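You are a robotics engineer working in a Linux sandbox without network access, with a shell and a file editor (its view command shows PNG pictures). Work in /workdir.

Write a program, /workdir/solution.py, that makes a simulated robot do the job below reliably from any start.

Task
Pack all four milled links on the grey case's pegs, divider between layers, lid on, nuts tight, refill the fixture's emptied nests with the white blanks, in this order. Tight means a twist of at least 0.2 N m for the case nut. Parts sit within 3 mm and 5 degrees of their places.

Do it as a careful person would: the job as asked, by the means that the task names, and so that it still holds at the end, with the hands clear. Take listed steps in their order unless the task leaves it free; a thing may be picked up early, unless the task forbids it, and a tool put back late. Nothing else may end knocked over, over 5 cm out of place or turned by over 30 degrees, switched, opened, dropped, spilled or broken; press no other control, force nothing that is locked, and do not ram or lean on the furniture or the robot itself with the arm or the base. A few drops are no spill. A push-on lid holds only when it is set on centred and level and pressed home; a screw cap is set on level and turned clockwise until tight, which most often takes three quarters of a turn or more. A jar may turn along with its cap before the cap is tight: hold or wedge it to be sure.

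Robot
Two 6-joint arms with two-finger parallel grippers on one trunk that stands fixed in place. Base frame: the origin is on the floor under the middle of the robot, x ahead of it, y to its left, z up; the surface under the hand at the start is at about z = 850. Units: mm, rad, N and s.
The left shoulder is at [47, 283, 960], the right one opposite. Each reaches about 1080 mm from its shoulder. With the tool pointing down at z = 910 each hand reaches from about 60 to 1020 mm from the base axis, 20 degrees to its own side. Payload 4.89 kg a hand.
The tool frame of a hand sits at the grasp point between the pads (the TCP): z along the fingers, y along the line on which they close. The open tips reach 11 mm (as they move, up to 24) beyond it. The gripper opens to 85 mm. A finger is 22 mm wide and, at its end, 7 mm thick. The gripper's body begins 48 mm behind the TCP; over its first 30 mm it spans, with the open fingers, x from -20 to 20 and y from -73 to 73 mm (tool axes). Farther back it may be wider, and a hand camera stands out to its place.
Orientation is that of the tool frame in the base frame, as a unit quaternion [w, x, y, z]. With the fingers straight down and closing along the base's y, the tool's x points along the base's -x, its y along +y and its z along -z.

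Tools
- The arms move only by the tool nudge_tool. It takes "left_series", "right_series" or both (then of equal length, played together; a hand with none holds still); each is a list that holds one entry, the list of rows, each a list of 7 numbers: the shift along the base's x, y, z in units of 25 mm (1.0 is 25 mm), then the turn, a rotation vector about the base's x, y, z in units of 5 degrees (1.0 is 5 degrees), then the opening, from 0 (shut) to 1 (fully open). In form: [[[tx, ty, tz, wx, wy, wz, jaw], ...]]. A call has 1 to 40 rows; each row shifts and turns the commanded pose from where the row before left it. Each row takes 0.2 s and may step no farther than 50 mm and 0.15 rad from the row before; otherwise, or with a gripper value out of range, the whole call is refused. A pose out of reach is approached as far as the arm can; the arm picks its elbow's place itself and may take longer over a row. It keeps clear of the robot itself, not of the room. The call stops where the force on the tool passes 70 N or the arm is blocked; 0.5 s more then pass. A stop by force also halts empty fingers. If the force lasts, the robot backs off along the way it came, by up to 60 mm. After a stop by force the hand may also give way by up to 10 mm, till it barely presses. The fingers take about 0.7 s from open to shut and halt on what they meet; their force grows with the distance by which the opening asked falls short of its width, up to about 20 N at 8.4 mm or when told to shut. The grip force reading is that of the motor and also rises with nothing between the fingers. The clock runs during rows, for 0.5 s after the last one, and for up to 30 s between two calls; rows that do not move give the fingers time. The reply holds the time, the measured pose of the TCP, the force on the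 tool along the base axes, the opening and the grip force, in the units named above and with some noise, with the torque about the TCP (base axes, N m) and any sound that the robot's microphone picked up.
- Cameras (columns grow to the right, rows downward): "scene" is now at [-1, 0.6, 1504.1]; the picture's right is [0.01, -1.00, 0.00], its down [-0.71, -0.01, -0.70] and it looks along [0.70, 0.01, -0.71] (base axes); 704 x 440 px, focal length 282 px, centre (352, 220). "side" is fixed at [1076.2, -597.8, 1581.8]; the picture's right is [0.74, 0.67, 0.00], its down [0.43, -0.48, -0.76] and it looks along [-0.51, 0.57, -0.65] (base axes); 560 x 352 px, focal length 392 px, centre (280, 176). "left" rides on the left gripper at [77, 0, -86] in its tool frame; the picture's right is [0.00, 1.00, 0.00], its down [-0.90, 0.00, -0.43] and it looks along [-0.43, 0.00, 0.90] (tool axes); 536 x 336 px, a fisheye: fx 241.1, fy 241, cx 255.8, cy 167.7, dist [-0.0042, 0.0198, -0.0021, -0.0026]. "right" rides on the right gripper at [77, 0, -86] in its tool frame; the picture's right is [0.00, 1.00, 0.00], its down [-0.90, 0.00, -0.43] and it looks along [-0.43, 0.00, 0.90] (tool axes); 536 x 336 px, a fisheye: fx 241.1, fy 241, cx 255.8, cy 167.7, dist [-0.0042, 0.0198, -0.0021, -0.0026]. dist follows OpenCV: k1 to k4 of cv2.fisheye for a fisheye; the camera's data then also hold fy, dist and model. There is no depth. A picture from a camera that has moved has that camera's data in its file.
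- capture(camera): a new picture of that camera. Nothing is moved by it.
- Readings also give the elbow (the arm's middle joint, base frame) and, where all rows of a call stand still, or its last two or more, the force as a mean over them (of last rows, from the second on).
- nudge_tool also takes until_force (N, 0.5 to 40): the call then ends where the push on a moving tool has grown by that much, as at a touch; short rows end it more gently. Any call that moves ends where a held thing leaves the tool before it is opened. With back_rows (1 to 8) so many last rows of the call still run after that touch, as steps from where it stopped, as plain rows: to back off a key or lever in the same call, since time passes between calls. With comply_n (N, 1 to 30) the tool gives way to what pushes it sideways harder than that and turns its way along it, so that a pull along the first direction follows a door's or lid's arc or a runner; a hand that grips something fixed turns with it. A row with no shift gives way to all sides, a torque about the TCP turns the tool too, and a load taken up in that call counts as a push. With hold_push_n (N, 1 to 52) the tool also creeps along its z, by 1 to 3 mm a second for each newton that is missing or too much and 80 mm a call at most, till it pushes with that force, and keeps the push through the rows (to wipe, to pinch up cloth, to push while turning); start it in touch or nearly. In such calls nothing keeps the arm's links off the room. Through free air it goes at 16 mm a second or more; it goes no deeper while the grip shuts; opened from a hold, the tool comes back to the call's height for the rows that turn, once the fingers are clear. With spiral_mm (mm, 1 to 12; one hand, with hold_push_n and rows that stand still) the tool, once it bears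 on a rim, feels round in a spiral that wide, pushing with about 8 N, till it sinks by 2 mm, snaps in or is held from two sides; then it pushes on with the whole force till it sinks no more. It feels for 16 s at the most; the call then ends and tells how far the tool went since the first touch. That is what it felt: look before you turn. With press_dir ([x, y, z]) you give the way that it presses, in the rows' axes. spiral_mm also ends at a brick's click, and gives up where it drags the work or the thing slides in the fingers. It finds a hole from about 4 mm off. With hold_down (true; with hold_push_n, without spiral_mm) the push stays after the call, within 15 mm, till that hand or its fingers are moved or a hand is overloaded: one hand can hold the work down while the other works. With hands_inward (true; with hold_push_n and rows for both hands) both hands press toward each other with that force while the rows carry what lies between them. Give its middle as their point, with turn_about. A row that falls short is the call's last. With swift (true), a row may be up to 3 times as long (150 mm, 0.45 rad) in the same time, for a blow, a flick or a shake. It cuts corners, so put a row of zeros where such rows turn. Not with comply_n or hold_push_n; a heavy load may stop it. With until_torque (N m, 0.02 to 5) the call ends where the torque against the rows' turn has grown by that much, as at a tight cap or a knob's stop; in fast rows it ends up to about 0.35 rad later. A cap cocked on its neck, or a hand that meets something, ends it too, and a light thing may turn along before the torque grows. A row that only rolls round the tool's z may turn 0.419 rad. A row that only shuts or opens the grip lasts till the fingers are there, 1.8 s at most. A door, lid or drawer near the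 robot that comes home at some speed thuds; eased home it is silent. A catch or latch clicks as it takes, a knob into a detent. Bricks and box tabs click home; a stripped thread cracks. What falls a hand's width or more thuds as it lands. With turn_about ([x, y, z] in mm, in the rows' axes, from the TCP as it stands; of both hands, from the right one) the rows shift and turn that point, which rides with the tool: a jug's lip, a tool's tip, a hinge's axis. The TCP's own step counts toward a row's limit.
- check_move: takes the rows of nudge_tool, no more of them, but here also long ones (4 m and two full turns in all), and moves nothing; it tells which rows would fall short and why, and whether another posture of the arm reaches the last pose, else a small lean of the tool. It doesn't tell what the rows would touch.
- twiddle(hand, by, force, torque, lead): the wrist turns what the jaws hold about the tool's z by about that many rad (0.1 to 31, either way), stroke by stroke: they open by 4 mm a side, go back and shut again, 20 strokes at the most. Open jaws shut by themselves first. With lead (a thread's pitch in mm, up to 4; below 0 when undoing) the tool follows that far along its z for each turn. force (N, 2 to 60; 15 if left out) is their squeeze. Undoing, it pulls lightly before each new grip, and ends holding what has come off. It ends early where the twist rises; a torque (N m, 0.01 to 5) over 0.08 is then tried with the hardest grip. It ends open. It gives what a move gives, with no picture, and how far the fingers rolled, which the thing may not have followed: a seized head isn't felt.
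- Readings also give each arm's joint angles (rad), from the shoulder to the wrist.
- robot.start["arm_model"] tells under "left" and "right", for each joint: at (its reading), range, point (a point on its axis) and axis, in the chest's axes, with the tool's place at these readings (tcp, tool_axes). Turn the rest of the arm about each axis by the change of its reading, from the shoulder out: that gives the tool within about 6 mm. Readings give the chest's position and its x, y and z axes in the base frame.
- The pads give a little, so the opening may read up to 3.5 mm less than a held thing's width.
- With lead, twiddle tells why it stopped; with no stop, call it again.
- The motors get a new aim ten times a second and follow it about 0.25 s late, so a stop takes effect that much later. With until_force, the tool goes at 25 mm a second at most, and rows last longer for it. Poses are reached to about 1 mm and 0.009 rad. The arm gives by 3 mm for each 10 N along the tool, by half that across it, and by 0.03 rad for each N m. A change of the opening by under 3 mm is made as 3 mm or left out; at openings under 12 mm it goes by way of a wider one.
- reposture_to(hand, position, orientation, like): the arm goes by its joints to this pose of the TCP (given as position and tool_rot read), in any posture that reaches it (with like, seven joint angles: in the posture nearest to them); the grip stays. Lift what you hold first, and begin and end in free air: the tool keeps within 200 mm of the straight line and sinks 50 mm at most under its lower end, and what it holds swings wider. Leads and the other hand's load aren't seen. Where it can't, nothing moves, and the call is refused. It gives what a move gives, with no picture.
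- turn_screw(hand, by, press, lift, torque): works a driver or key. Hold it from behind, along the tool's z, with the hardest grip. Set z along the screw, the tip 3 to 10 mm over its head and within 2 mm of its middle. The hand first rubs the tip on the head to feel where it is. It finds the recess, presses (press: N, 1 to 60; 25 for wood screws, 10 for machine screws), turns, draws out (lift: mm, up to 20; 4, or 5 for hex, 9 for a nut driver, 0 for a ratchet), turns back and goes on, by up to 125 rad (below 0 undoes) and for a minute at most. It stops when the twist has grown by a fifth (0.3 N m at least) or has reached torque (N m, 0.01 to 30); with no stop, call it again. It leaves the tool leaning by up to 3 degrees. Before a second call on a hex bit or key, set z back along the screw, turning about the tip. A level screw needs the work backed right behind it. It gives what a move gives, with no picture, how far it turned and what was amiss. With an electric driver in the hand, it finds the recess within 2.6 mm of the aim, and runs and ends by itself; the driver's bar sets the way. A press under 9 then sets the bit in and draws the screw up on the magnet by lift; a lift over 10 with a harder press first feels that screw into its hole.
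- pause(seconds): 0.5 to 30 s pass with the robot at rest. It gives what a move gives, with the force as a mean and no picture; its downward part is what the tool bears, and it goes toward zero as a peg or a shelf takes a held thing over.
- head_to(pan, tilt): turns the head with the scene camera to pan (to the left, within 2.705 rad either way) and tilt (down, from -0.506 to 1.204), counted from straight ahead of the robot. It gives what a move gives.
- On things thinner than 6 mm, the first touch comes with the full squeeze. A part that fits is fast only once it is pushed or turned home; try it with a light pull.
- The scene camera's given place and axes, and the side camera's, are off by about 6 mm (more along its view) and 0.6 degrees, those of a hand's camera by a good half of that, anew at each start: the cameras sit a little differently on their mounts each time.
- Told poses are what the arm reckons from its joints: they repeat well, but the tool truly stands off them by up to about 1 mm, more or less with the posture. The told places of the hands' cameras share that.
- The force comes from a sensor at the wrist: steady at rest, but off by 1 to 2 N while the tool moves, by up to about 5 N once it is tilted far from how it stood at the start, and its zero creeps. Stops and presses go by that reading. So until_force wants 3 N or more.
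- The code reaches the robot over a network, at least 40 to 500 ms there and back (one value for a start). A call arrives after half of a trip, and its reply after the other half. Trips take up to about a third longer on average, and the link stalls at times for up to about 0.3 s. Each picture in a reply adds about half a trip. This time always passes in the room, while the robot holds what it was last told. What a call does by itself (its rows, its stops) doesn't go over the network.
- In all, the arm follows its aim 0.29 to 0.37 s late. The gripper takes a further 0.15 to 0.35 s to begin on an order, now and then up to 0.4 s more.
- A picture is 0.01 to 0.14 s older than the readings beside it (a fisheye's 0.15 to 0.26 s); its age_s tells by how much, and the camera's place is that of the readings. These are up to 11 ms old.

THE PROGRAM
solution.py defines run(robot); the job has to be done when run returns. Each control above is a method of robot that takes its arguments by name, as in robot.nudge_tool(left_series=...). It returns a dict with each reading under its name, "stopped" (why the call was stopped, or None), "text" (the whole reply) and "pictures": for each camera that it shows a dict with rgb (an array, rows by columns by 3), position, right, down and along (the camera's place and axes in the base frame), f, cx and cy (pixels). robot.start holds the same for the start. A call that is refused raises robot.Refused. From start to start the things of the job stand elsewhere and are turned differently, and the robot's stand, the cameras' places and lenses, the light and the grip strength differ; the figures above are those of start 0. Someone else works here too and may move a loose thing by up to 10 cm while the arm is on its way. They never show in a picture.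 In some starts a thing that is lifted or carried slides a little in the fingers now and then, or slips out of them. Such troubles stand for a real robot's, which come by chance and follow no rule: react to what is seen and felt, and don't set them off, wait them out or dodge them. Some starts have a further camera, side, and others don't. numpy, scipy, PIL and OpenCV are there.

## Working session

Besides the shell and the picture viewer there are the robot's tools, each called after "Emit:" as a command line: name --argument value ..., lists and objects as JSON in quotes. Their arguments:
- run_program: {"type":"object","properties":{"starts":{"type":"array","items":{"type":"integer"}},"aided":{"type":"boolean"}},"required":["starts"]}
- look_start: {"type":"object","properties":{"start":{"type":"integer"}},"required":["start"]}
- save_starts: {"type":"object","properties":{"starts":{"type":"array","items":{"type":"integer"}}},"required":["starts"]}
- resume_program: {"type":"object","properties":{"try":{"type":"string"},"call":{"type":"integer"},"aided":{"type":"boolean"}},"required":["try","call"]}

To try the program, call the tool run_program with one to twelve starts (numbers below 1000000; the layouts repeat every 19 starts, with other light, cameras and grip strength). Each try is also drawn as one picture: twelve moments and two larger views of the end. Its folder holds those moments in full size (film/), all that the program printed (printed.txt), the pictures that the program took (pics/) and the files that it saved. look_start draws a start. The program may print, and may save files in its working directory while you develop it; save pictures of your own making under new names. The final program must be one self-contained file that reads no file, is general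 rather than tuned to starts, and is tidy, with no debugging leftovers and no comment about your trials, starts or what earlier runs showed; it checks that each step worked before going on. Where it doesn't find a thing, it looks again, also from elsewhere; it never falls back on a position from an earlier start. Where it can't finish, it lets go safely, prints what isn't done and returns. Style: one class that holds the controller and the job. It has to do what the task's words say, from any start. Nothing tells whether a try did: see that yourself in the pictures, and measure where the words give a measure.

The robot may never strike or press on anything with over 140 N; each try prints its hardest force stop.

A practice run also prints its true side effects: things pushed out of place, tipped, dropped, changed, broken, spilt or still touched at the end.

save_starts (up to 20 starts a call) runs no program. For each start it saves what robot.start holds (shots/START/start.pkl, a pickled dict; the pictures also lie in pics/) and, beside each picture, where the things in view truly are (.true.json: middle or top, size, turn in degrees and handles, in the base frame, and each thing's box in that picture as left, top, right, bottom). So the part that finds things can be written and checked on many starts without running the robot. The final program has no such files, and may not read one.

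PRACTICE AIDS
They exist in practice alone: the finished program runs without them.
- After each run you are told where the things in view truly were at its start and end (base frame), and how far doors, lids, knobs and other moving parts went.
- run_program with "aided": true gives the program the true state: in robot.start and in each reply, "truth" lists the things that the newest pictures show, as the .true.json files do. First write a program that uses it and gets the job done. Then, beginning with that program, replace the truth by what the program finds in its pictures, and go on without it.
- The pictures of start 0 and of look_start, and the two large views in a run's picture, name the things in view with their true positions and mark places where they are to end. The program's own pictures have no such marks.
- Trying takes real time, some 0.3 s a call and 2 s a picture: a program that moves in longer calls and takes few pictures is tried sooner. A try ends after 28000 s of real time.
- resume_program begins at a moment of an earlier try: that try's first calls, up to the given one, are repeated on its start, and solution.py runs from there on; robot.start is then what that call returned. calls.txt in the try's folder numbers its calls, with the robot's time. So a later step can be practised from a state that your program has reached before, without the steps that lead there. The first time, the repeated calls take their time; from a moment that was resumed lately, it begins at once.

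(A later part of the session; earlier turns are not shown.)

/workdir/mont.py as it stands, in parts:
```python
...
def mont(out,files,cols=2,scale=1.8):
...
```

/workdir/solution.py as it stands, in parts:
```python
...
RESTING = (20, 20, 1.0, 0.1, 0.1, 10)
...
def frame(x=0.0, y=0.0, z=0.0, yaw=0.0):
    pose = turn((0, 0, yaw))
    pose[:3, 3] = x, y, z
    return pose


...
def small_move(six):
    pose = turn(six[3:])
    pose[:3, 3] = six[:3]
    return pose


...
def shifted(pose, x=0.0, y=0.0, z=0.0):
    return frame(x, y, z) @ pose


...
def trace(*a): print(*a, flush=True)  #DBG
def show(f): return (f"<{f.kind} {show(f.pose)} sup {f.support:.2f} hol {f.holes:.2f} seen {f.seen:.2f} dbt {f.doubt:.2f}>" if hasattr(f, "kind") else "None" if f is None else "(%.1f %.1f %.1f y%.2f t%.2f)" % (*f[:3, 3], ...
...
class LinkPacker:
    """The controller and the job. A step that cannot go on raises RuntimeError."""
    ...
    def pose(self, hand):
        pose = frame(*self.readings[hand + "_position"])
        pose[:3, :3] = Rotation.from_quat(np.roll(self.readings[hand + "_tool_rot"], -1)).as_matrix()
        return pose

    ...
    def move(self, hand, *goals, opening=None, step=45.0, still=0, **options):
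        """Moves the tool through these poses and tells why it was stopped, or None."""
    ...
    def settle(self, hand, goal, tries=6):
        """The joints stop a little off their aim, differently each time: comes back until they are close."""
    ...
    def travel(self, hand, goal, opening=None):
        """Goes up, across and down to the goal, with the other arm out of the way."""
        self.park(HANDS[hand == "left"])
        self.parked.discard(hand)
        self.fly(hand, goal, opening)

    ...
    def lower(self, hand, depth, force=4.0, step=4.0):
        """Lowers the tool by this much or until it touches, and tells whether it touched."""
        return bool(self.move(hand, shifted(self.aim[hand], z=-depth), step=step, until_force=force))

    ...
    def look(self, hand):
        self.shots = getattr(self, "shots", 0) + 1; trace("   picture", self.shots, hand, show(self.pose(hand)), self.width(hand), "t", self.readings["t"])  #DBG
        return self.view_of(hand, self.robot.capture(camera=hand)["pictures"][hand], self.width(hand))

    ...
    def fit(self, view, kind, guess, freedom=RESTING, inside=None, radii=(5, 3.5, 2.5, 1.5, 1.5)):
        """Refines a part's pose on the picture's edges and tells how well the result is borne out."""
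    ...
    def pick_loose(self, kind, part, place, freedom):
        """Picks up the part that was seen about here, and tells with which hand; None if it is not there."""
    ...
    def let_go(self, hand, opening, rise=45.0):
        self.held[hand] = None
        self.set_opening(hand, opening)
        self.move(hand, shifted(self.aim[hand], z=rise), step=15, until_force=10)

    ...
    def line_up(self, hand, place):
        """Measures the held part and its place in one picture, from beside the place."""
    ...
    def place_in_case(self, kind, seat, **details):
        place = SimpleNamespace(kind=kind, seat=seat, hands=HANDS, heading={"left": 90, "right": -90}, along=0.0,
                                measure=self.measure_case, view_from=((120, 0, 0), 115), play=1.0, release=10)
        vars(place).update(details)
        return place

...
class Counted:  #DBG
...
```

```bash
cd /workdir; cut -c1-250 runs/007_start0/printed.txt | sed 's/stopped in row.*as was asked.*/TOUCH/' | head -190
```

```text
   picture 1 right (489.7 -199.9 1079.9 y0.10 t10.10) 85.3 t 4.2
   picture 2 left (490.0 200.3 1078.9 y0.01 t9.98) 85.3 t 9.4
  sightings <divider (500.5 124.3 851.8 y-83.47 t0.05) sup 1.00 hol 0.00 seen 1.00 dbt 0.13>
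   picture 3 left (478.8 125.5 973.5 y-0.00 t0.26) 85.3 t 12.1
  calibration view <divider (500.7 125.5 850.5 y-83.72 t0.69) sup 0.97 hol 0.00 seen 1.00 dbt 0.11>
   picture 4 left (511.8 164.6 946.8 y74.95 t30.05) 85.3 t 17.1
  calibration view <divider (505.2 126.1 851.0 y-83.19 t1.13) sup 1.00 hol 0.00 seen 1.00 dbt 0.08>
   picture 5 left (536.8 126.9 1001.0 y-0.09 t25.07) 85.3 t 21.8
  calibration view <divider (501.4 125.1 851.3 y-83.33 t1.04) sup 1.00 hol 0.00 seen 1.00 dbt 0.09>
   picture 6 left (512.0 87.1 947.7 y-74.94 t30.27) 85.3 t 25.6
  calibration view <divider (500.8 129.1 851.2 y-83.25 t0.59) sup 1.00 hol 0.00 seen 1.00 dbt 0.08>
   picture 7 left (493.7 135.1 946.0 y-39.88 t0.00) 85.3 t 29.9
  calibration view <divider (500.4 127.8 850.6 y-83.63 t0.49) sup 1.00 hol 0.00 seen 1.00 dbt 0.07>
calibrate left divider [-0.77  0.68  1.87 -0.26  0.83 -0.24  2.7   2.52 -1.12  0.66] (503.4 128.0 849.4 y-83.07 t0.00) miss80 0.624
  sightings <lid (445.6 -185.8 851.6 y-89.74 t0.03) sup 1.00 hol 1.00 seen 1.00 dbt 0.10>
   picture 8 right (423.3 -185.7 973.1 y0.23 t0.16) 85.3 t 37.5
  calibration view <lid (445.8 -185.5 851.7 y-89.51 t0.60) sup 0.99 hol 0.97 seen 1.00 dbt 0.11>
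   picture 9 right (456.0 -146.3 948.1 y74.84 t30.02) 85.3 t 42.6
  calibration view <lid (445.8 -185.3 850.6 y-89.68 t0.24) sup 1.00 hol 1.00 seen 0.99 dbt 0.10>
   picture 10 right (478.0 -185.2 1000.0 y0.14 t25.29) 85.3 t 47.3
  calibration view <lid (446.1 -185.6 851.7 y-89.56 t0.70) sup 0.98 hol 0.88 seen 1.00 dbt 0.12>
   picture 11 right (456.8 -224.4 948.2 y-75.06 t29.94) 85.3 t 51.2
  calibration view <lid (446.3 -186.4 851.0 y-89.66 t0.27) sup 0.98 hol 0.97 seen 0.99 dbt 0.10>
   picture 12 right (439.0 -180.2 945.1 y-40.13 t0.11) 85.3 t 55.6
  calibration view <lid (446.3 -185.6 851.3 y-89.73 t0.50) sup 1.00 hol 1.00 seen 0.99 dbt 0.07>
calibrate right lid [-0.95 -1.22  0.55 -0.2   0.17 -1.34  0.05 -0.32 -1.09  1.17] (445.9 -185.8 850.6 y-88.34 t0.00) miss80 0.878
   picture 13 right (690.3 -379.8 1078.9 y-0.00 t10.21) 85.3 t 60.0
   picture 14 left (759.4 32.9 1079.9 y89.92 t25.50) 85.3 t 67.0
  sightings <case (655.4 -26.1 850.4 y0.33 t0.03) sup 0.99 hol 0.00 seen 1.00 dbt 0.14> <case (669.4 -207.4 856.7 y0.95 t0.02) sup 0.69 hol 0.00 seen 1.00 dbt 0.26>
   picture 15 left (647.0 -25.9 1003.3 y-0.21 t10.33) 85.3 t 72.0
  near <case (654.9 -25.4 850.3 y0.29 t0.04) sup 0.96 hol 0.00 seen 1.00 dbt 0.08>
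  sightings <right nest (805.7 100.8 927.8 y0.32 t0.02) sup 0.95 hol 0.96 seen 0.79 dbt 0.08>
   picture 16 left (805.6 133.8 1017.3 y89.74 t25.42) 85.3 t 77.0
  near <right nest (806.5 100.7 927.2 y0.21 t0.09) sup 0.93 hol 0.98 seen 0.97 dbt 0.08>
===== link None 77.0 call 44
  sightings <link (705.2 -350.7 855.1 y-85.89 t0.00) sup 0.98 hol 0.95 seen 1.00 dbt 0.22> <link (637.6 -352.0 856.3 y-90.93 t0.00) sup 0.97 hol 0.90 seen 1.00 dbt 0.16> <link (671.1 -384.8 862.3 y1.37 t0.01) sup 0.64 hol 0.80 seen 1.00 dbt 0.21>
   picture 17 right (705.4 -357.4 954.1 y-85.69 t25.59) 85.3 t 85.3
  pick look right False <link (706.8 -350.2 854.0 y-85.97 t0.00) sup 1.00 hol 1.00 seen 1.00 dbt 0.10> <link (638.9 -351.5 853.8 y-90.89 t0.01) sup 1.00 hol 1.00 seen 0.69 dbt 0.15>
   picture 18 right (707.5 -357.7 912.8 y-85.73 t25.59) 85.3 t 87.3
  pick look right True <link (706.8 -350.1 854.1 y-85.89 t0.02) sup 1.00 hol 1.00 seen 1.00 dbt 0.08> <link (638.6 -351.3 853.1 y-90.86 t0.01) sup 1.00 hol 1.00 seen 0.60 dbt 0.21>
  grip right link (707.3 -357.0 882.5 y-85.89 t25.48) short 0.1 width 32.0 [1.3, -1.4, 0.0]
   picture 19 right (684.3 -57.5 963.9 y-89.90 t25.58) 32.0 t 97.8
  held <link (683.9 -50.3 934.9 y-89.45 t1.29) sup 0.88 hol 0.72 seen 0.79 dbt 0.23> change [-0.32  0.39 -0.82  0.31 -1.31  0.5 ]
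  near <case (654.9 -25.5 850.4 y1.18 t0.05) sup 0.97 hol 0.00 seen 0.74 dbt 0.07>
  seat (683.9 -24.9 854.4 y91.18 t0.05)
   settle 1 0.27
   move right (683.8 -33.4 879.7 y-89.32 t26.86) -> (684.1 -33.2 882.8 y-89.45 t26.66) [1.6, -2.2, -1.4] 31.7 TOUCH
  probe 0 0 short -0.88 off [0.33 0.23] [1.6, -2.2, -1.4] [0.32, 0.13, 0.09]
   picture 20 right (683.7 -33.3 958.7 y-89.45 t26.66) 84.8 t 115.0
  near <case (655.7 -25.3 850.4 y1.07 t0.09) sup 0.93 hol 0.00 seen 0.88 dbt 0.06>
  placed <link (684.4 -25.0 853.9 y91.22 t0.43) sup 0.98 hol 1.00 seen 1.00 dbt 0.36> [-0.21  0.29 -0.54 -0.24  0.25  0.15]
===== link None 115.0 call 64
  sightings <link (637.6 -352.0 856.3 y-90.93 t0.00) sup 0.97 hol 0.90 seen 1.00 dbt 0.16> <link (671.1 -384.8 862.3 y1.37 t0.01) sup 0.64 hol 0.80 seen 1.00 dbt 0.21>
   picture 21 right (637.2 -359.1 953.9 y-90.67 t25.99) 84.8 t 119.8
  pick look right False <link (638.7 -350.2 854.1 y-90.95 t0.01) sup 1.00 hol 1.00 seen 1.00 dbt 0.10>
   picture 22 right (638.7 -357.4 912.5 y-90.67 t25.99) 84.8 t 121.8
  pick look right True <link (638.7 -350.2 854.3 y-90.83 t0.02) sup 1.00 hol 1.00 seen 1.00 dbt 0.08>
  grip right link (638.6 -357.1 882.7 y-90.83 t25.48) short 0.6 width 31.7 [1.8, -1.5, -0.1]
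   picture 23 right (627.6 -57.5 964.4 y-88.74 t25.50) 31.7 t 132.7
  held <link (627.4 -51.2 934.4 y-87.76 t1.61) sup 0.87 hol 0.78 seen 0.80 dbt 0.24> change [-0.13  0.28 -1.07 -0.37 -1.62  1.22]
  near <case (655.2 -24.3 850.9 y1.09 t0.06) sup 0.96 hol 0.00 seen 0.75 dbt 0.07>
  seat (626.2 -24.9 854.9 y91.09 t0.06)
   settle 1 0.33
   move right (625.8 -32.9 880.9 y-89.89 t27.06) -> (626.4 -32.8 884.1 y-89.94 t27.25) [1.7, -1.3, -1.9] 31.7 TOUCH
  probe 0 0 short -0.8 off [0.7  0.09] [1.7, -1.3, -1.9] [0.24, 0.15, 0.13]
   picture 24 right (625.7 -33.2 959.3 y-89.94 t27.25) 84.8 t 149.5
  near <case (655.4 -24.2 850.8 y1.19 t0.07) sup 0.94 hol 0.00 seen 0.88 dbt 0.07>
  placed <link (626.0 -25.2 854.2 y91.17 t0.73) sup 1.00 hol 1.00 seen 1.00 dbt 0.36> [-0.39  0.5  -0.57  0.11  0.73 -0.01]
===== divider None 149.5 call 84
  sightings <divider (503.8 128.3 849.3 y-83.12 t0.01) sup 1.00 hol 0.00 seen 1.00 dbt 0.13>
   picture 25 left (476.1 124.4 952.1 y6.93 t25.34) 85.3 t 157.4
  pick look left False <divider (503.5 128.3 849.7 y-83.12 t0.04) sup 1.00 hol 0.00 seen 1.00 dbt 0.07>
   picture 26 left (475.7 125.4 912.8 y6.93 t25.34) 85.3 t 159.3
  pick look left True <divider (503.5 128.3 849.4 y-83.08 t0.03) sup 1.00 hol 0.00 seen 0.45 dbt 0.07>
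  grip left divider (476.5 125.0 882.7 y6.92 t25.47) short -0.8 width 14.0 [-0.2, -1.1, -0.5]
   picture 27 left (652.8 68.2 996.1 y91.23 t25.25) 14.0 t 170.8
  held <divider (653.5 94.6 963.7 y1.24 t1.28) sup 1.00 hol 0.00 seen 0.45 dbt 0.12> change [ 0.84 -0.58 -0.63  0.34  1.55 -0.02]
  near <case (655.2 -25.5 850.6 y0.30 t0.04) sup 1.00 hol 0.00 seen 1.00 dbt 0.08>
  seat (655.3 -25.5 870.6 y0.30 t0.04)
   settle 2 0.13
   move left (653.7 -52.1 899.9 y90.30 t25.93) -> (653.9 -52.3 901.8 y90.27 t26.13) [0.1, -0.9, -0.3] 14.0 TOUCH
  probe 0 0 short -2.07 off [ 0.19 -0.24] [0.1, -0.9, -0.3] [0.01, 0.03, 0.02]
   picture 28 left (653.4 -52.3 961.1 y90.19 t26.11) 85.3 t 188.5
  near <case (654.7 -25.6 850.3 y0.24 t0.00) sup 0.98 hol 0.00 seen 0.42 dbt 0.09>
  placed <divider (655.0 -26.3 869.0 y0.48 t1.10) sup 0.96 hol 0.00 seen 0.92 dbt 0.09> [ 0.28 -0.67 -1.37  0.35  1.04  0.23]
===== link right nest 188.5 call 105
   picture 29 left (807.3 101.8 1010.3 y90.19 t25.32) 85.3 t 191.7
  near <right nest (806.0 100.7 927.0 y0.29 t0.11) sup 0.94 hol 0.94 seen 0.95 dbt 0.06>
   picture 30 left (806.0 100.7 985.2 y90.59 t25.34) 85.3 t 193.2
  near <right nest (806.2 100.7 927.2 y0.21 t0.09) sup 0.94 hol 0.94 seen 0.94 dbt 0.05>
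  grip left link (806.2 101.1 955.6 y90.21 t25.53) short -0.1 width 31.7 [0.0, -1.2, -0.5]
   picture 31 left (683.8 0.3 962.6 y90.16 t25.32) 31.7 t 203.3
  held <link (683.8 0.2 933.4 y90.46 t1.43) sup 0.94 hol 0.95 seen 0.70 dbt 0.31> change [ 0.6   0.06 -1.39  0.38 -1.34  0.2 ]
  near <case (655.0 -25.3 850.4 y0.31 t0.08) sup 0.98 hol 0.00 seen 0.69 dbt 0.08>
  divider in case <divider (654.6 -25.7 868.5 y0.11 t0.03) sup 1.00 hol 0.00 seen 0.65 dbt 0.10> [-0.38 -0.43 18.15 -0.03 -0.05 -0.2 ]
  seat (683.6 -25.6 872.5 y90.11 t0.03)
   settle 3 0.22
   move left (683.5 -24.7 898.1 y89.92 t26.60) -> (683.8 -25.3 902.0 y90.07 t26.50) [-0.3, -0.4, -3.4] 31.7 TOUCH
  probe 0 0 short -0.16 off [ 0.3  -0.55] [-0.3, -0.4, -3.4] [-0.06, -0.01, 0.0]
   picture 32 left (683.4 -24.9 957.6 y90.07 t26.50) 84.8 t 221.2
  near <case (654.7 -25.2 850.1 y0.25 t0.10) sup 0.98 hol 0.00 seen 0.87 dbt 0.07>
  divider in case <divider (654.5 -25.9 868.9 y0.13 t0.05) sup 0.83 hol 0.00 seen 0.86 dbt 0.09> [-0.21 -0.66 18.79 -0.02 -0.04 -0.12]
  placed <link (684.1 -26.0 871.7 y90.24 t1.57) sup 1.00 hol 1.00 seen 1.00 dbt 0.32> [-0.17 -0.59 -1.19  0.22 -1.56  0.1 ]
===== link left nest 221.2 call 127
   picture 33 left (805.3 437.3 1010.5 y-90.16 t25.99) 84.8 t 228.0
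  near <left nest (806.2 456.3 927.4 y0.35 t0.09) sup 0.92 hol 0.98 seen 0.96 dbt 0.07>
   picture 34 left (806.1 437.0 985.9 y-89.49 t25.48) 84.8 t 229.5
  near <left nest (806.0 456.5 927.1 y0.31 t0.08) sup 0.92 hol 1.00 seen 0.94 dbt 0.06>
  grip left link (806.1 438.1 955.4 y-89.69 t25.58) short 0.5 width 31.7 [-0.3, -0.1, -0.6]
   picture 35 left (626.5 17.0 962.7 y89.67 t25.40) 31.7 t 243.4
  held <link (626.6 -1.4 933.5 y90.02 t1.33) sup 0.98 hol 0.97 seen 0.79 dbt 0.23> change [-0.12 -0.13 -0.74 -0.02 -1.26 -0.15]
  near <case (654.9 -25.1 850.0 y0.28 t0.08) sup 0.98 hol 0.00 seen 0.79 dbt 0.07>
  divider in case <divider (654.9 -25.6 868.5 y0.08 t0.06) sup 0.87 hol 0.00 seen 0.75 dbt 0.11> [-4.000e-02 -4.800e-01  1.858e+01  1.000e-02 -1.000e-02 -1.900e-01]
  seat (625.9 -25.6 872.6 y90.08 t0.06)
   settle 1 0.29
   move left (625.9 -6.4 897.7 y89.84 t26.73) -> (626.4 -6.7 901.6 y89.73 t26.64) [0.1, -0.7, -1.1] 31.7 TOUCH
  probe 0 0 short -0.13 off [ 0.58 -0.27] [0.1, -0.7, -1.1] [0.06, 0.03, 0.0]
   picture 36 left (626.1 -6.3 957.4 y89.80 t26.66) 84.8 t 258.5
  near <case (654.8 -25.2 850.2 y0.26 t0.05) sup 0.98 hol 0.00 seen 0.91 dbt 0.06>
  divider in case <divider (655.1 -25.8 868.6 y0.04 t0.07) sup 0.72 hol 0.00 seen 0.89 dbt 0.10> [ 0.22 -0.66 18.37 -0.02  0.02 -0.22]
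  placed <link (626.4 -25.9 873.1 y90.17 t0.37) sup 1.00 hol 1.00 seen 1.00 dbt 0.33> [-0.04 -0.37  0.41 -0.04  0.32  0.13]
===== lid None 258.5 call 147
  sightings <lid (445.4 -187.5 850.7 y-88.40 t0.03) sup 1.00 hol 1.00 seen 1.00 dbt 0.10>
   picture 37 right (449.1 -187.3 953.6 y1.55 t25.30) 84.8 t 265.9
  pick look right False <lid (446.0 -185.4 850.7 y-88.42 t0.03) sup 1.00 hol 1.00 seen 0.74 dbt 0.09>
   picture 38 right (450.7 -185.3 909.4 y1.55 t25.30) 84.8 t 268.0
  pick look right True <lid (445.8 -185.2 850.3 y-88.39 t0.10) sup 1.00 hol 1.00 seen 0.82 dbt 0.08>
  grip right lid (450.6 -185.1 878.6 y1.61 t25.41) short -0.1 width 60.1 [-0.6, -0.4, 1.5]
   picture 39 right (655.5 -149.0 994.4 y-89.71 t25.26) 60.1 t 279.4
  held <lid (655.8 -145.2 965.9 y-179.70 t0.41) sup 0.97 hol 1.00 seen 0.82 dbt 0.14> change [-0.52  0.35 -0.54  0.28  0.18 -0.07]
  near <case (653.5 -24.8 850.7 y1.34 t0.04) sup 0.99 hol 0.00 seen 0.74 dbt 0.13>
  seat (653.5 -24.8 893.7 y1.34 t0.04)
   settle 1 0.17
   move right (653.2 -29.3 918.6 y-88.62 t25.72) -> (653.9 -29.1 937.8 y-88.55 t25.82) [1.9, -1.8, 0.3] 60.1 TOUCH
  probe 0 0 short 15.34 off [0.7  0.16] [1.9, -1.8, 0.3] [0.23, -0.07, 0.05]
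   settle 2 0.37
   move right (653.1 -29.2 918.5 y-88.61 t25.70) -> (653.2 -29.3 937.8 y-88.47 t25.83) [1.5, -1.8, -0.5] 60.1 TOUCH
  probe 0 0 short 15.34 off [ 0.   -0.04] [1.5, -1.8, -0.5] [0.29, 0.05, 0.07]
   settle 5 0.64
   move right (653.7 -29.2 918.3 y-88.61 t25.66) -> (653.6 -29.0 938.0 y-88.41 t25.58) [1.2, -1.6, 0.8] 60.1 TOUCH
  probe 1 0 short 15.54 off [0.4  0.26] [1.2, -1.6, 0.8] [0.2, 0.21, 0.12]
   settle 2 0.31
   move right (652.6 -29.3 918.4 y-88.69 t25.71) -> (653.1 -29.4 938.1 y-88.80 t25.75) [1.1, -1.8, -0.5] 60.1 TOUCH
  probe -1 0 short 15.64 off [-0.1  -0.14] [1.1, -1.8, -0.5] [0.27, 0.02, 0.07]
   settle 2 0.19
   move right (653.2 -28.6 918.4 y-88.64 t25.70) -> (653.2 -28.6 937.8 y-88.65 t25.75) [1.3, -1.6, -0.2] 60.1 TOUCH
  probe 0 1 short 15.34 off [0.   0.66] [1.3, -1.6, -0.2] [0.25, 0.0, 0.08]
   settle 5 0.53
   move right (653.1 -29.8 918.4 y-88.63 t25.68) -> (653.0 -29.6 937.8 y-88.57 t25.58) [1.3, -2.0, -0.1] 60.1 TOUCH
  probe 0 -1 short 15.34 off [-0.2  -0.34] [1.3, -2.0, -0.1] [0.32, 0.07, 0.07]
   picture 40 right (656.1 -150.1 994.1 y-88.73 t25.76) 60.1 t 328.2
  held <lid (655.8 -145.8 965.8 y-178.61 t0.25) sup 0.98 hol 1.00 seen 0.82 dbt 0.15> change [ 0.19  0.01  0.15 -0.07  0.19  0.07]
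  near <case (653.3 -24.9 850.5 y1.31 t0.04) sup 0.99 hol 0.00 seen 0.74 dbt 0.13>
  seat (653.3 -24.9 893.5 y1.31 t0.04)
   settle 0 0.24
   move right (653.4 -29.4 918.1 y-88.75 t25.68) -> (653.7 -29.4 937.9 y-88.77 t25.76) [1.7, -1.4, -1.8] 60.1 TOUCH
  probe 0 0 short 15.74 off [ 0.37 -0.06] [1.7, -1.4, -1.8] [0.34, -0.04, 0.04]
   settle 3 0.25
   move right (653.3 -29.3 918.1 y-88.75 t25.55) -> (654.1 -29.1 936.7 y-88.70 t25.41) [1.5, -1.3, -1.6] 60.1 TOUCH
  probe 0 0 short 14.54 off [0.77 0.24] [1.5, -1.3, -1.6] [0.22, 0.13, 0.09]
   settle 3 0.39
   move right (653.8 -29.4 918.2 y-88.81 t25.62) -> (654.1 -29.4 921.9 y-89.02 t25.66) [1.2, -1.5, 0.8] 60.1 TOUCH
  probe 1 0 short -0.26 off [ 0.77 -0.06] [1.2, -1.5, 0.8] [0.22, 0.03, 0.11]
   picture 41 right (653.4 -29.4 958.0 y-88.64 t25.67) 85.3 t 356.0
  near
  near
  placed <lid (654.3 -25.5 893.8 y1.05 t0.28) sup 0.82 hol 0.33 seen 0.74 dbt 0.12> [ 0.99 -0.59  0.28 -0.21 -0.18 -0.26]
===== blank None 356.0 call 217
  sightings <blank (457.6 343.9 850.6 y-23.80 t0.00) sup 1.00 hol 0.00 seen 1.00 dbt 0.39> <blank (639.7 -180.9 855.1 y-87.61 t0.02) sup 1.00 hol 0.00 seen 1.00 dbt 0.59> <blank (520.7 252.5 854.7 y23.23 t0.01) sup 0.99 hol 0.00 seen 1.00 dbt 0.37> <
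   picture 42 left (458.1 343.6 952.1 y-23.49 t25.78) 84.8 t 362.8
  pick look left False <blank (458.5 345.1 850.6 y-23.82 t0.00) sup 1.00 hol 0.00 seen 1.00 dbt 0.11>
   picture 43 left (459.0 344.6 909.5 y-23.49 t25.78) 84.8 t 364.8
  pick look left True <blank (458.7 344.5 851.0 y-23.82 t0.00) sup 1.00 hol 0.00 seen 1.00 dbt 0.09>
  grip left blank (459.0 344.3 879.4 y-23.82 t25.50) short 0.9 width 32.0 [0.4, 0.1, -0.5]
   picture 44 left (717.1 99.6 994.3 y90.47 t25.99) 32.0 t 377.3
  held <blank (717.3 98.4 963.4 y90.35 t0.26) sup 1.00 hol 0.00 seen 0.57 dbt 0.34> change [-0.68 -0.11 -2.03  0.35 -0.16  0.1 ]
  near <right nest (806.2 100.9 926.4 y0.20 t0.07) sup 0.98 hol 1.00 seen 0.90 dbt 0.11>
  seat (806.2 100.9 926.4 y90.20 t0.07)
   settle 2 0.23
   move left (806.0 101.8 954.0 y90.38 t25.98) -> (806.2 101.5 957.7 y90.35 t25.99) [0.4, -0.6, -0.3] 32.0 TOUCH
  probe 0 0 short -0.21 off [ 0.2  -0.27] [0.4, -0.6, -0.3] [0.06, 0.1, 0.01]
   picture 45 left (805.8 101.5 1001.9 y90.35 t25.99) 84.8 t 392.9
  near <right nest (806.3 100.8 927.1 y0.23 t0.06) sup 0.95 hol 0.98 seen 0.95 dbt 0.06>
  placed <blank (806.4 101.0 925.9 y90.07 t2.60) sup 0.70 hol 0.00 seen 1.00 dbt 0.37> [ 0.21 -0.16 -1.21  0.32 -2.59 -0.16]
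===== blank None 392.9 call 238
  sightings <blank (639.7 -180.9 855.1 y-87.61 t0.02) sup 1.00 hol 0.00 seen 1.00 dbt 0.59> <blank (520.7 252.5 854.7 y23.23 t0.01) sup 0.99 hol 0.00 seen 1.00 dbt 0.37> <blank (767.6 148.5 852.6 y-90.13 t0.01) sup 0.73 hol 0.00 seen 1.00 dbt 0.86>
   move left (640.4 -199.3 952.4 y-87.61 t25.48) -> (743.8 -9.1 998.7 y24.83 t25.52) [0.8, -0.8, -1.5] 84.8 
   picture 46 left (743.8 -9.1 998.7 y24.83 t25.52) 84.8 t 396.3
  pick look left False
   picture 47 left (537.0 259.9 952.8 y23.14 t25.44) 84.8 t 399.7
```

View /workdir/runs/007_start0/film.png

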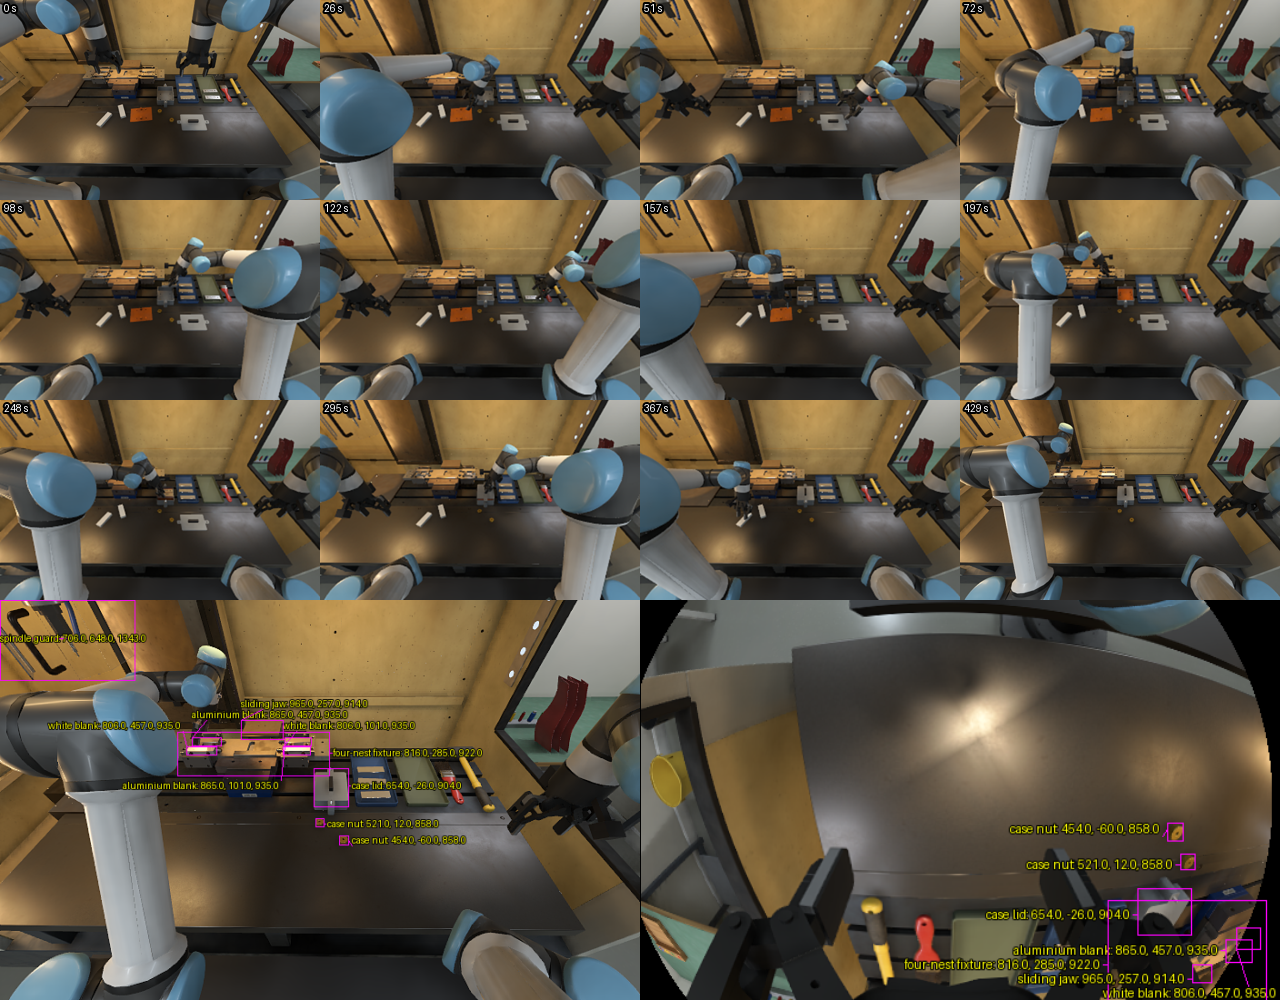

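```bash
cd /workdir; ls runs/007_start0/pics | head -12; ls runs/007_start0/pics | wc -l; sed -n '1,6p;214,220p' runs/007_start0/calls.txt | cut -c1-200; cat > pm.py <<'E'
import sys,glob,mont
run=glob.glob(f'/workdir/runs/{sys.argv[1]}_*')[0]
fs=sorted(f for f in glob.glob(run+'/pics/*.png') if not f.split('/')[-1].startswith('000'))
mont.mont('/workdir/v/a.png',[fs[int(i)-1] for i in sys.argv[4:]],int(sys.argv[2]),float(sys.argv[3]))
E
python3 pm.py 007 2 1.7 19 31 27 39 41 44 45 49
```

```text
000_left.json
000_left.png
000_right.json
000_right.png
000_scene.json
000_scene.png
000_side.json
000_side.png
003_right.json
003_right.png
007_left.json
007_left.png
108
1 2.5 s nudge_tool
2 4.2 s nudge_tool
3 4.3 s capture
4 6.9 s nudge_tool
5 9.4 s nudge_tool
6 9.5 s capture
214 351.9 s nudge_tool
215 354.1 s nudge_tool
216 356.0 s nudge_tool
217 356.1 s capture
218 360.6 s nudge_tool
219 362.8 s nudge_tool
220 362.9 s capture
```

View /workdir/v/a.png

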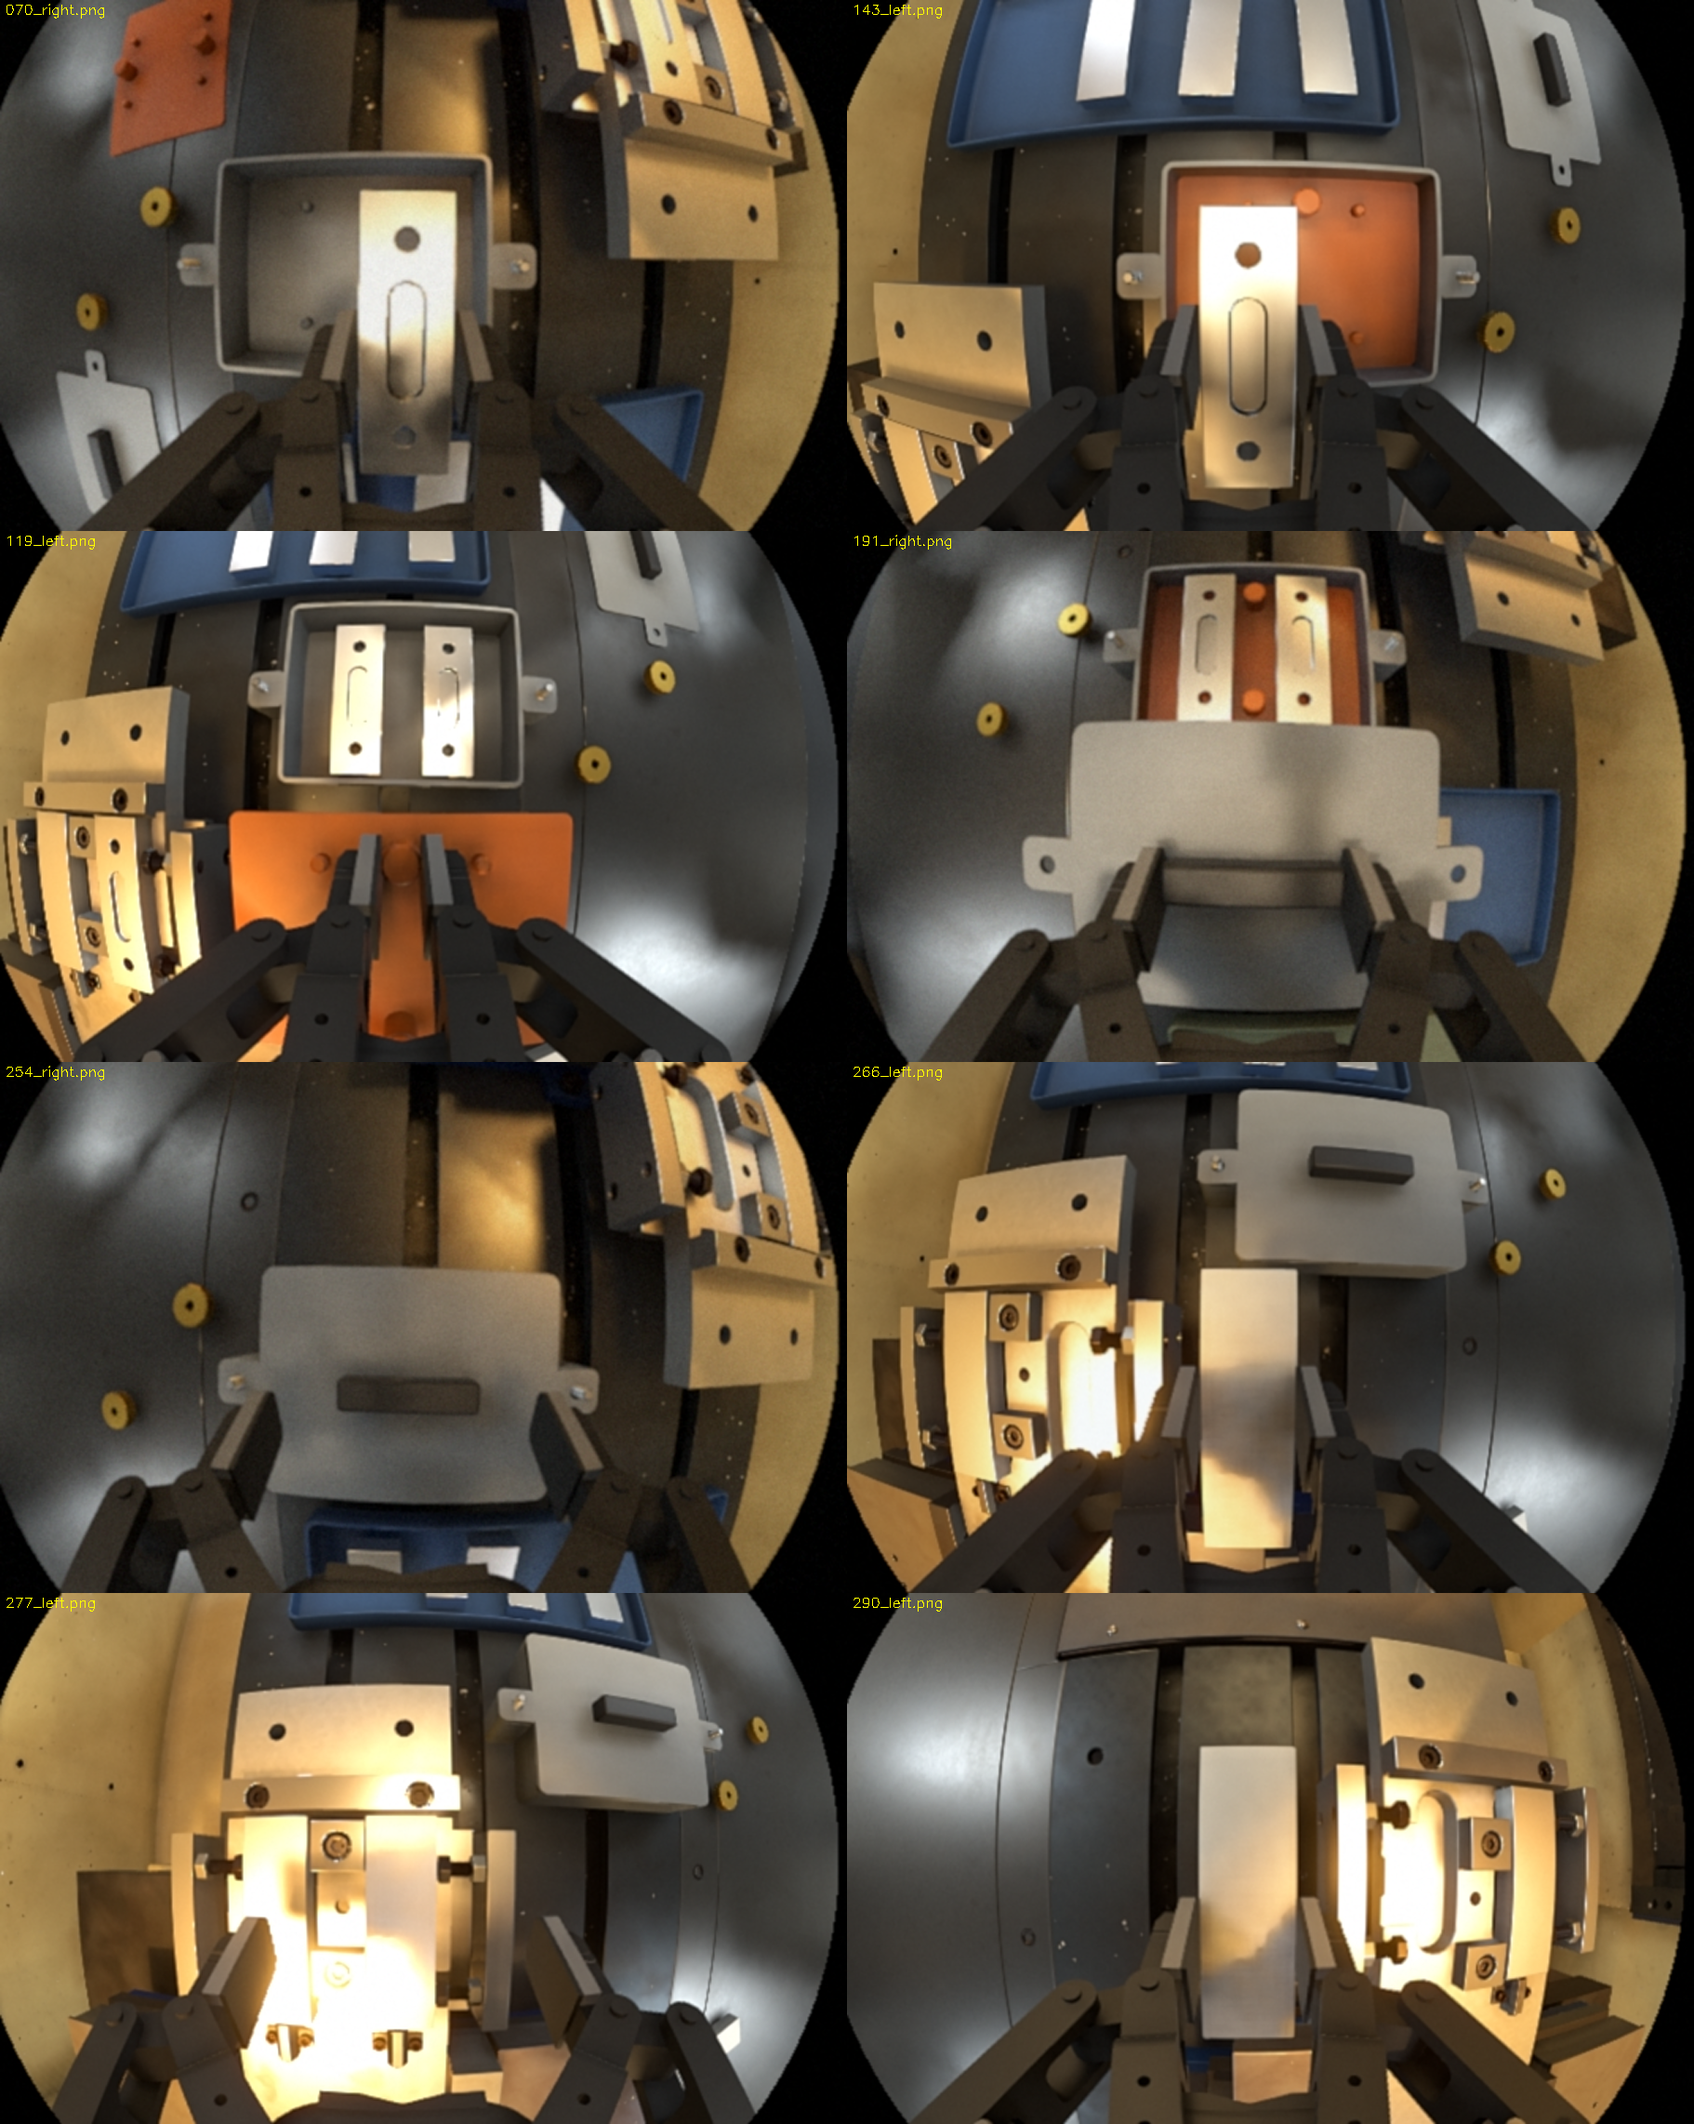

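```bash
cd /workdir; cat > exp1.py <<'E'

def tr(P,*names):
    return [(t['name'],t['centre'],t.get('yaw'),t.get('tilt'),t.get('foot_top_z'),{k:v for k,v in t.items() if k not in('name','centre','yaw','tilt','foot_top_z','size','box')}) for t in P.readings.get('truth',[]) if any(n in t['name'] for n in names)]
def run(robot):
    robot=Counted(robot); P=LinkPacker(robot)
    P.mount_error['left']=small_move(np.array([-0.5,0.5,1.87,-0.26,0.7,0.0])); P.mount_error['right']=small_move(np.array([-0.9,-1.0,0.5,-0.15,0.15,-0.42]))
    P.bench={'left':850.4,'right':850.5}; P.parked={'left'}
    P.case=frame(654,-25.5,850.4,0.3); P.nests['right nest']=frame(806,101,927)
    def measure(view):
        f=P.fit(view,'lid',P.case@frame(z=43)); trace(' lid',show(f)); P.case=f.pose@frame(z=-43); return True
    for side,hint in ((1,frame(521,12,850)),(-1,frame(454,-60,850))):
        place=P.place_in_case('nut',lambda:P.case@frame(side*82,0,59),hands=('right',),heading={'right':-90},measure=measure,view_from=((35,0,0),75))
        hand=P.pick_loose('nut',hint,place,RESTING)
        tool=P.line_up(hand,place)
        P.travel(hand,shifted(tool,z=12))
        P.settle(hand,shifted(tool,z=3))
        P.lower(hand,15,step=2)
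        trace('short',P.pose(hand)[2,3]-tool[2,3],P.readings['text'],tr(P,'nut','link case'))
        P.look(hand)
        P.held[hand]=None
        for i in range(12):
            r=robot.twiddle(hand=hand,by=6.283 if i else 3,lead=1.0,torque=0.3); P.readings.update(r)
            trace(i,r['stopped'],show(P.pose(hand)),r['right_wrist_force'],r['right_torque'],r['right_gripper_width'],r['t'],tr(P,'nut','link case'))
            if i<1 or r['stopped']: trace(r['text'])
            if r['stopped']: break
        trace(r['text'])
        P.aim[hand]=P.pose(hand); P.jaw[hand]=0.6
        P.look(hand)
        P.let_go(hand,50)
        P.move(hand,still=3); P.look(hand)
E
cat src/[0-9]_*.py exp1.py > solution.py
```

```text
(no output)
```

Emit:
resume_program --try "007_start0" --call 217 --aided true

```text
start 0: the program ran to its end; ended at 640 s after 50 calls; force stops 0; side effects: none; picture: runs/008_start0/film.png
truly, at the start (base frame, mm): milled link middle [806.0, 101.0, 935.0], turned 0.0 degrees; milled link middle [806.0, 457.0, 935.0], turned 0.0 degrees; milled link middle [638.0, -350.0, 862.0], turned -2.0 degrees; milled link middle [706.0, -350.0, 862.0], turned 3.0 degrees; case divider middle [504.0, 128.0, 860.0], turned 97.0 degrees; case lid middle [446.0, -186.0, 861.0], turned -90.0 degrees; case nut middle [454.0, -60.0, 858.0], turned -12.0 degrees; case nut middle [521.0, 12.0, 858.0], turned -14.0 degrees; white blank middle [523.0, 254.0, 858.0], turned -67.0 degrees; white blank middle [458.0, 345.0, 858.0], turned 66.0 degrees; aluminium blank middle [638.0, -180.0, 862.0], turned 2.0 degrees; link case middle [655.0, -25.0, 879.0], turned 0.0 degrees; four-nest fixture middle [816.0, 285.0, 922.0], turned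 0.0 degrees; aluminium blank middle [706.0, -177.0, 862.0], turned -3.0 degrees; tray for blanks middle [745.0, -180.0, 861.0], turned 0.0 degrees
truly, at the end (base frame, mm): milled link middle [670.0, -23.0, 881.0], turned -7.0 degrees; milled link middle [613.0, -15.0, 881.0], turned 173.0 degrees; milled link middle [613.0, -14.0, 862.0], turned -8.0 degrees; milled link middle [670.0, -22.0, 862.0], turned -7.0 degrees; case divider middle [642.0, -19.0, 880.0], turned 173.0 degrees; case lid middle [641.0, -18.0, 904.0], turned 173.0 degrees; case nut middle [554.0, -46.0, 863.0], turned 70.0 degrees; case nut middle [723.0, -28.0, 905.0], turned -158.0 degrees; white blank middle [523.0, 254.0, 858.0], turned -67.0 degrees; white blank middle [458.0, 345.0, 858.0], turned 66.0 degrees; link case middle [642.0, -18.0, 879.0], turned -7.0 degrees; aluminium blank middle [638.0, -180.0, 862.0], turned 2.0 degrees; aluminium blank middle [706.0, -177.0, 862.0], turned -3.0 degrees; tray for blanks middle [745.0, -180.0, 861.0], turned 0.0 degrees; aluminium blank middle [774.0, -180.0, 862.0], turned 1.0 degrees; aluminium blank middle [865.0, 101.0, 935.0], turned 0.0 degrees
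truly, parts that move: vise screw turns from 0 (shut) to 1080 (open) degrees: 0 at the start, 0 to 0 on the way, 0 at the end; sliding jaw slides from -1 (shut) to 12 (open) mm: 0.1 at the start, 0.1 to 0.1 on the way, 0.1 at the end; spindle guard turns from 0 (shut) to 100 (open) degrees: 0 at the start, 0 to 0 on the way, 0 at the end; near left ball plunger slides from 0 (shut) to 2 (open) mm: -0 at the start, -0 to -0 on the way, -0 at the end
se nut', [570.0, -25.0, 905.0], -102.0, 1, [897.0, 913.0], {}), ('case nut', [731.0, -31.0, 905.0], -160.0, 0, [897.0, 913.0], {}), ('link case', [651.0, -18.0, 879.0], -9.0, 0, [850.0, 909.0], {})]
   picture 10 right (570.6 -25.0 924.4 y-90.00 t0.36) 25.2 t 616.0
0 the grip shut on nothing (571.4 -26.5 922.3 y-10.33 t0.26) [-0.4, 0.2, -0.1] [-0.01, -0.06, 0.01] 0.0 634.5 [('case nut', [554.0, -46.0, 863.0], 70.0, 90, [846.0, 880.0], {}), ('case nut', [723.0, -28.0, 905.0], -158.0, 0, [897.0, 913.0], {}), ('link case', [642.0, -18.0, 879.0], -7.0, 0, [850.0, 909.0], {})]
t: 634.5
left_position: [329.9, 430.0, 1080.5]
left_tool_rot: [-0.004, -0.004, 1.0, 0.0]
left_wrist_force: [0.2, 1.0, -1.2]
left_mean force: [0.43, 0.56, -1.29]
left_torque: [-0.12, 0.02, -0.01]
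left_gripper_width: 84.8
left_grasp_force: 0.1
left_joint angles: [-0.553, -0.644, 0.0, 2.155, 1.506, 1.574, -0.546]
left_elbow: [-153.0, 280.0, 1299.9]
right_position: [571.4, -26.5, 922.3]
right_tool_rot: [-0.002, 0.09, 0.996, -0.001]
right_wrist_force: [-0.4, 0.2, -0.1]
right_mean force: [-0.43, 0.22, -0.02]
right_torque: [-0.01, -0.06, 0.01]
right_gripper_width: 0.0
right_grasp_force: 16.4
right_joint angles: [0.447, 0.445, 0.0, 1.599, 2.042, 1.571, 0.625]
right_elbow: [222.1, -335.1, 1344.1]
chest position: [-0.0, 0.2, 960.0]
chest axes: [[1.0, 0.0, 0.0], [0.0, 1.0, 0.0], [0.0, 0.0, 1.0]]
head pan, tilt: [0.007, 0.794]
fingers rolled: 0.698
strokes: 1
stopped: the grip shut on nothing
t: 634.5
left_position: [329.9, 430.0, 1080.5]
left_tool_rot: [-0.004, -0.004, 1.0, 0.0]
left_wrist_force: [0.2, 1.0, -1.2]
left_mean force: [0.43, 0.56, -1.29]
left_torque: [-0.12, 0.02, -0.01]
left_gripper_width: 84.8
left_grasp_force: 0.1
left_joint angles: [-0.553, -0.644, 0.0, 2.155, 1.506, 1.574, -0.546]
left_elbow: [-153.0, 280.0, 1299.9]
right_position: [571.4, -26.5, 922.3]
right_tool_rot: [-0.002, 0.09, 0.996, -0.001]
right_wrist_force: [-0.4, 0.2, -0.1]
right_mean force: [-0.43, 0.22, -0.02]
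right_torque: [-0.01, -0.06, 0.01]
right_gripper_width: 0.0
right_grasp_force: 16.4
right_joint angles: [0.447, 0.445, 0.0, 1.599, 2.042, 1.571, 0.625]
right_elbow: [222.1, -335.1, 1344.1]
chest position: [-0.0, 0.2, 960.0]
chest axes: [[1.0, 0.0, 0.0], [0.0, 1.0, 0.0], [0.0, 0.0, 1.0]]
head pan, tilt: [0.007, 0.794]
fingers rolled: 0.698
strokes: 1
stopped: the grip shut on nothing
   picture 11 right (571.4 -26.5 922.3 y-10.33 t0.26) 0.0 t 634.5
   picture 12 right (571.0 -26.6 966.7 y-10.33 t0.26) 49.7 t 640.2
```

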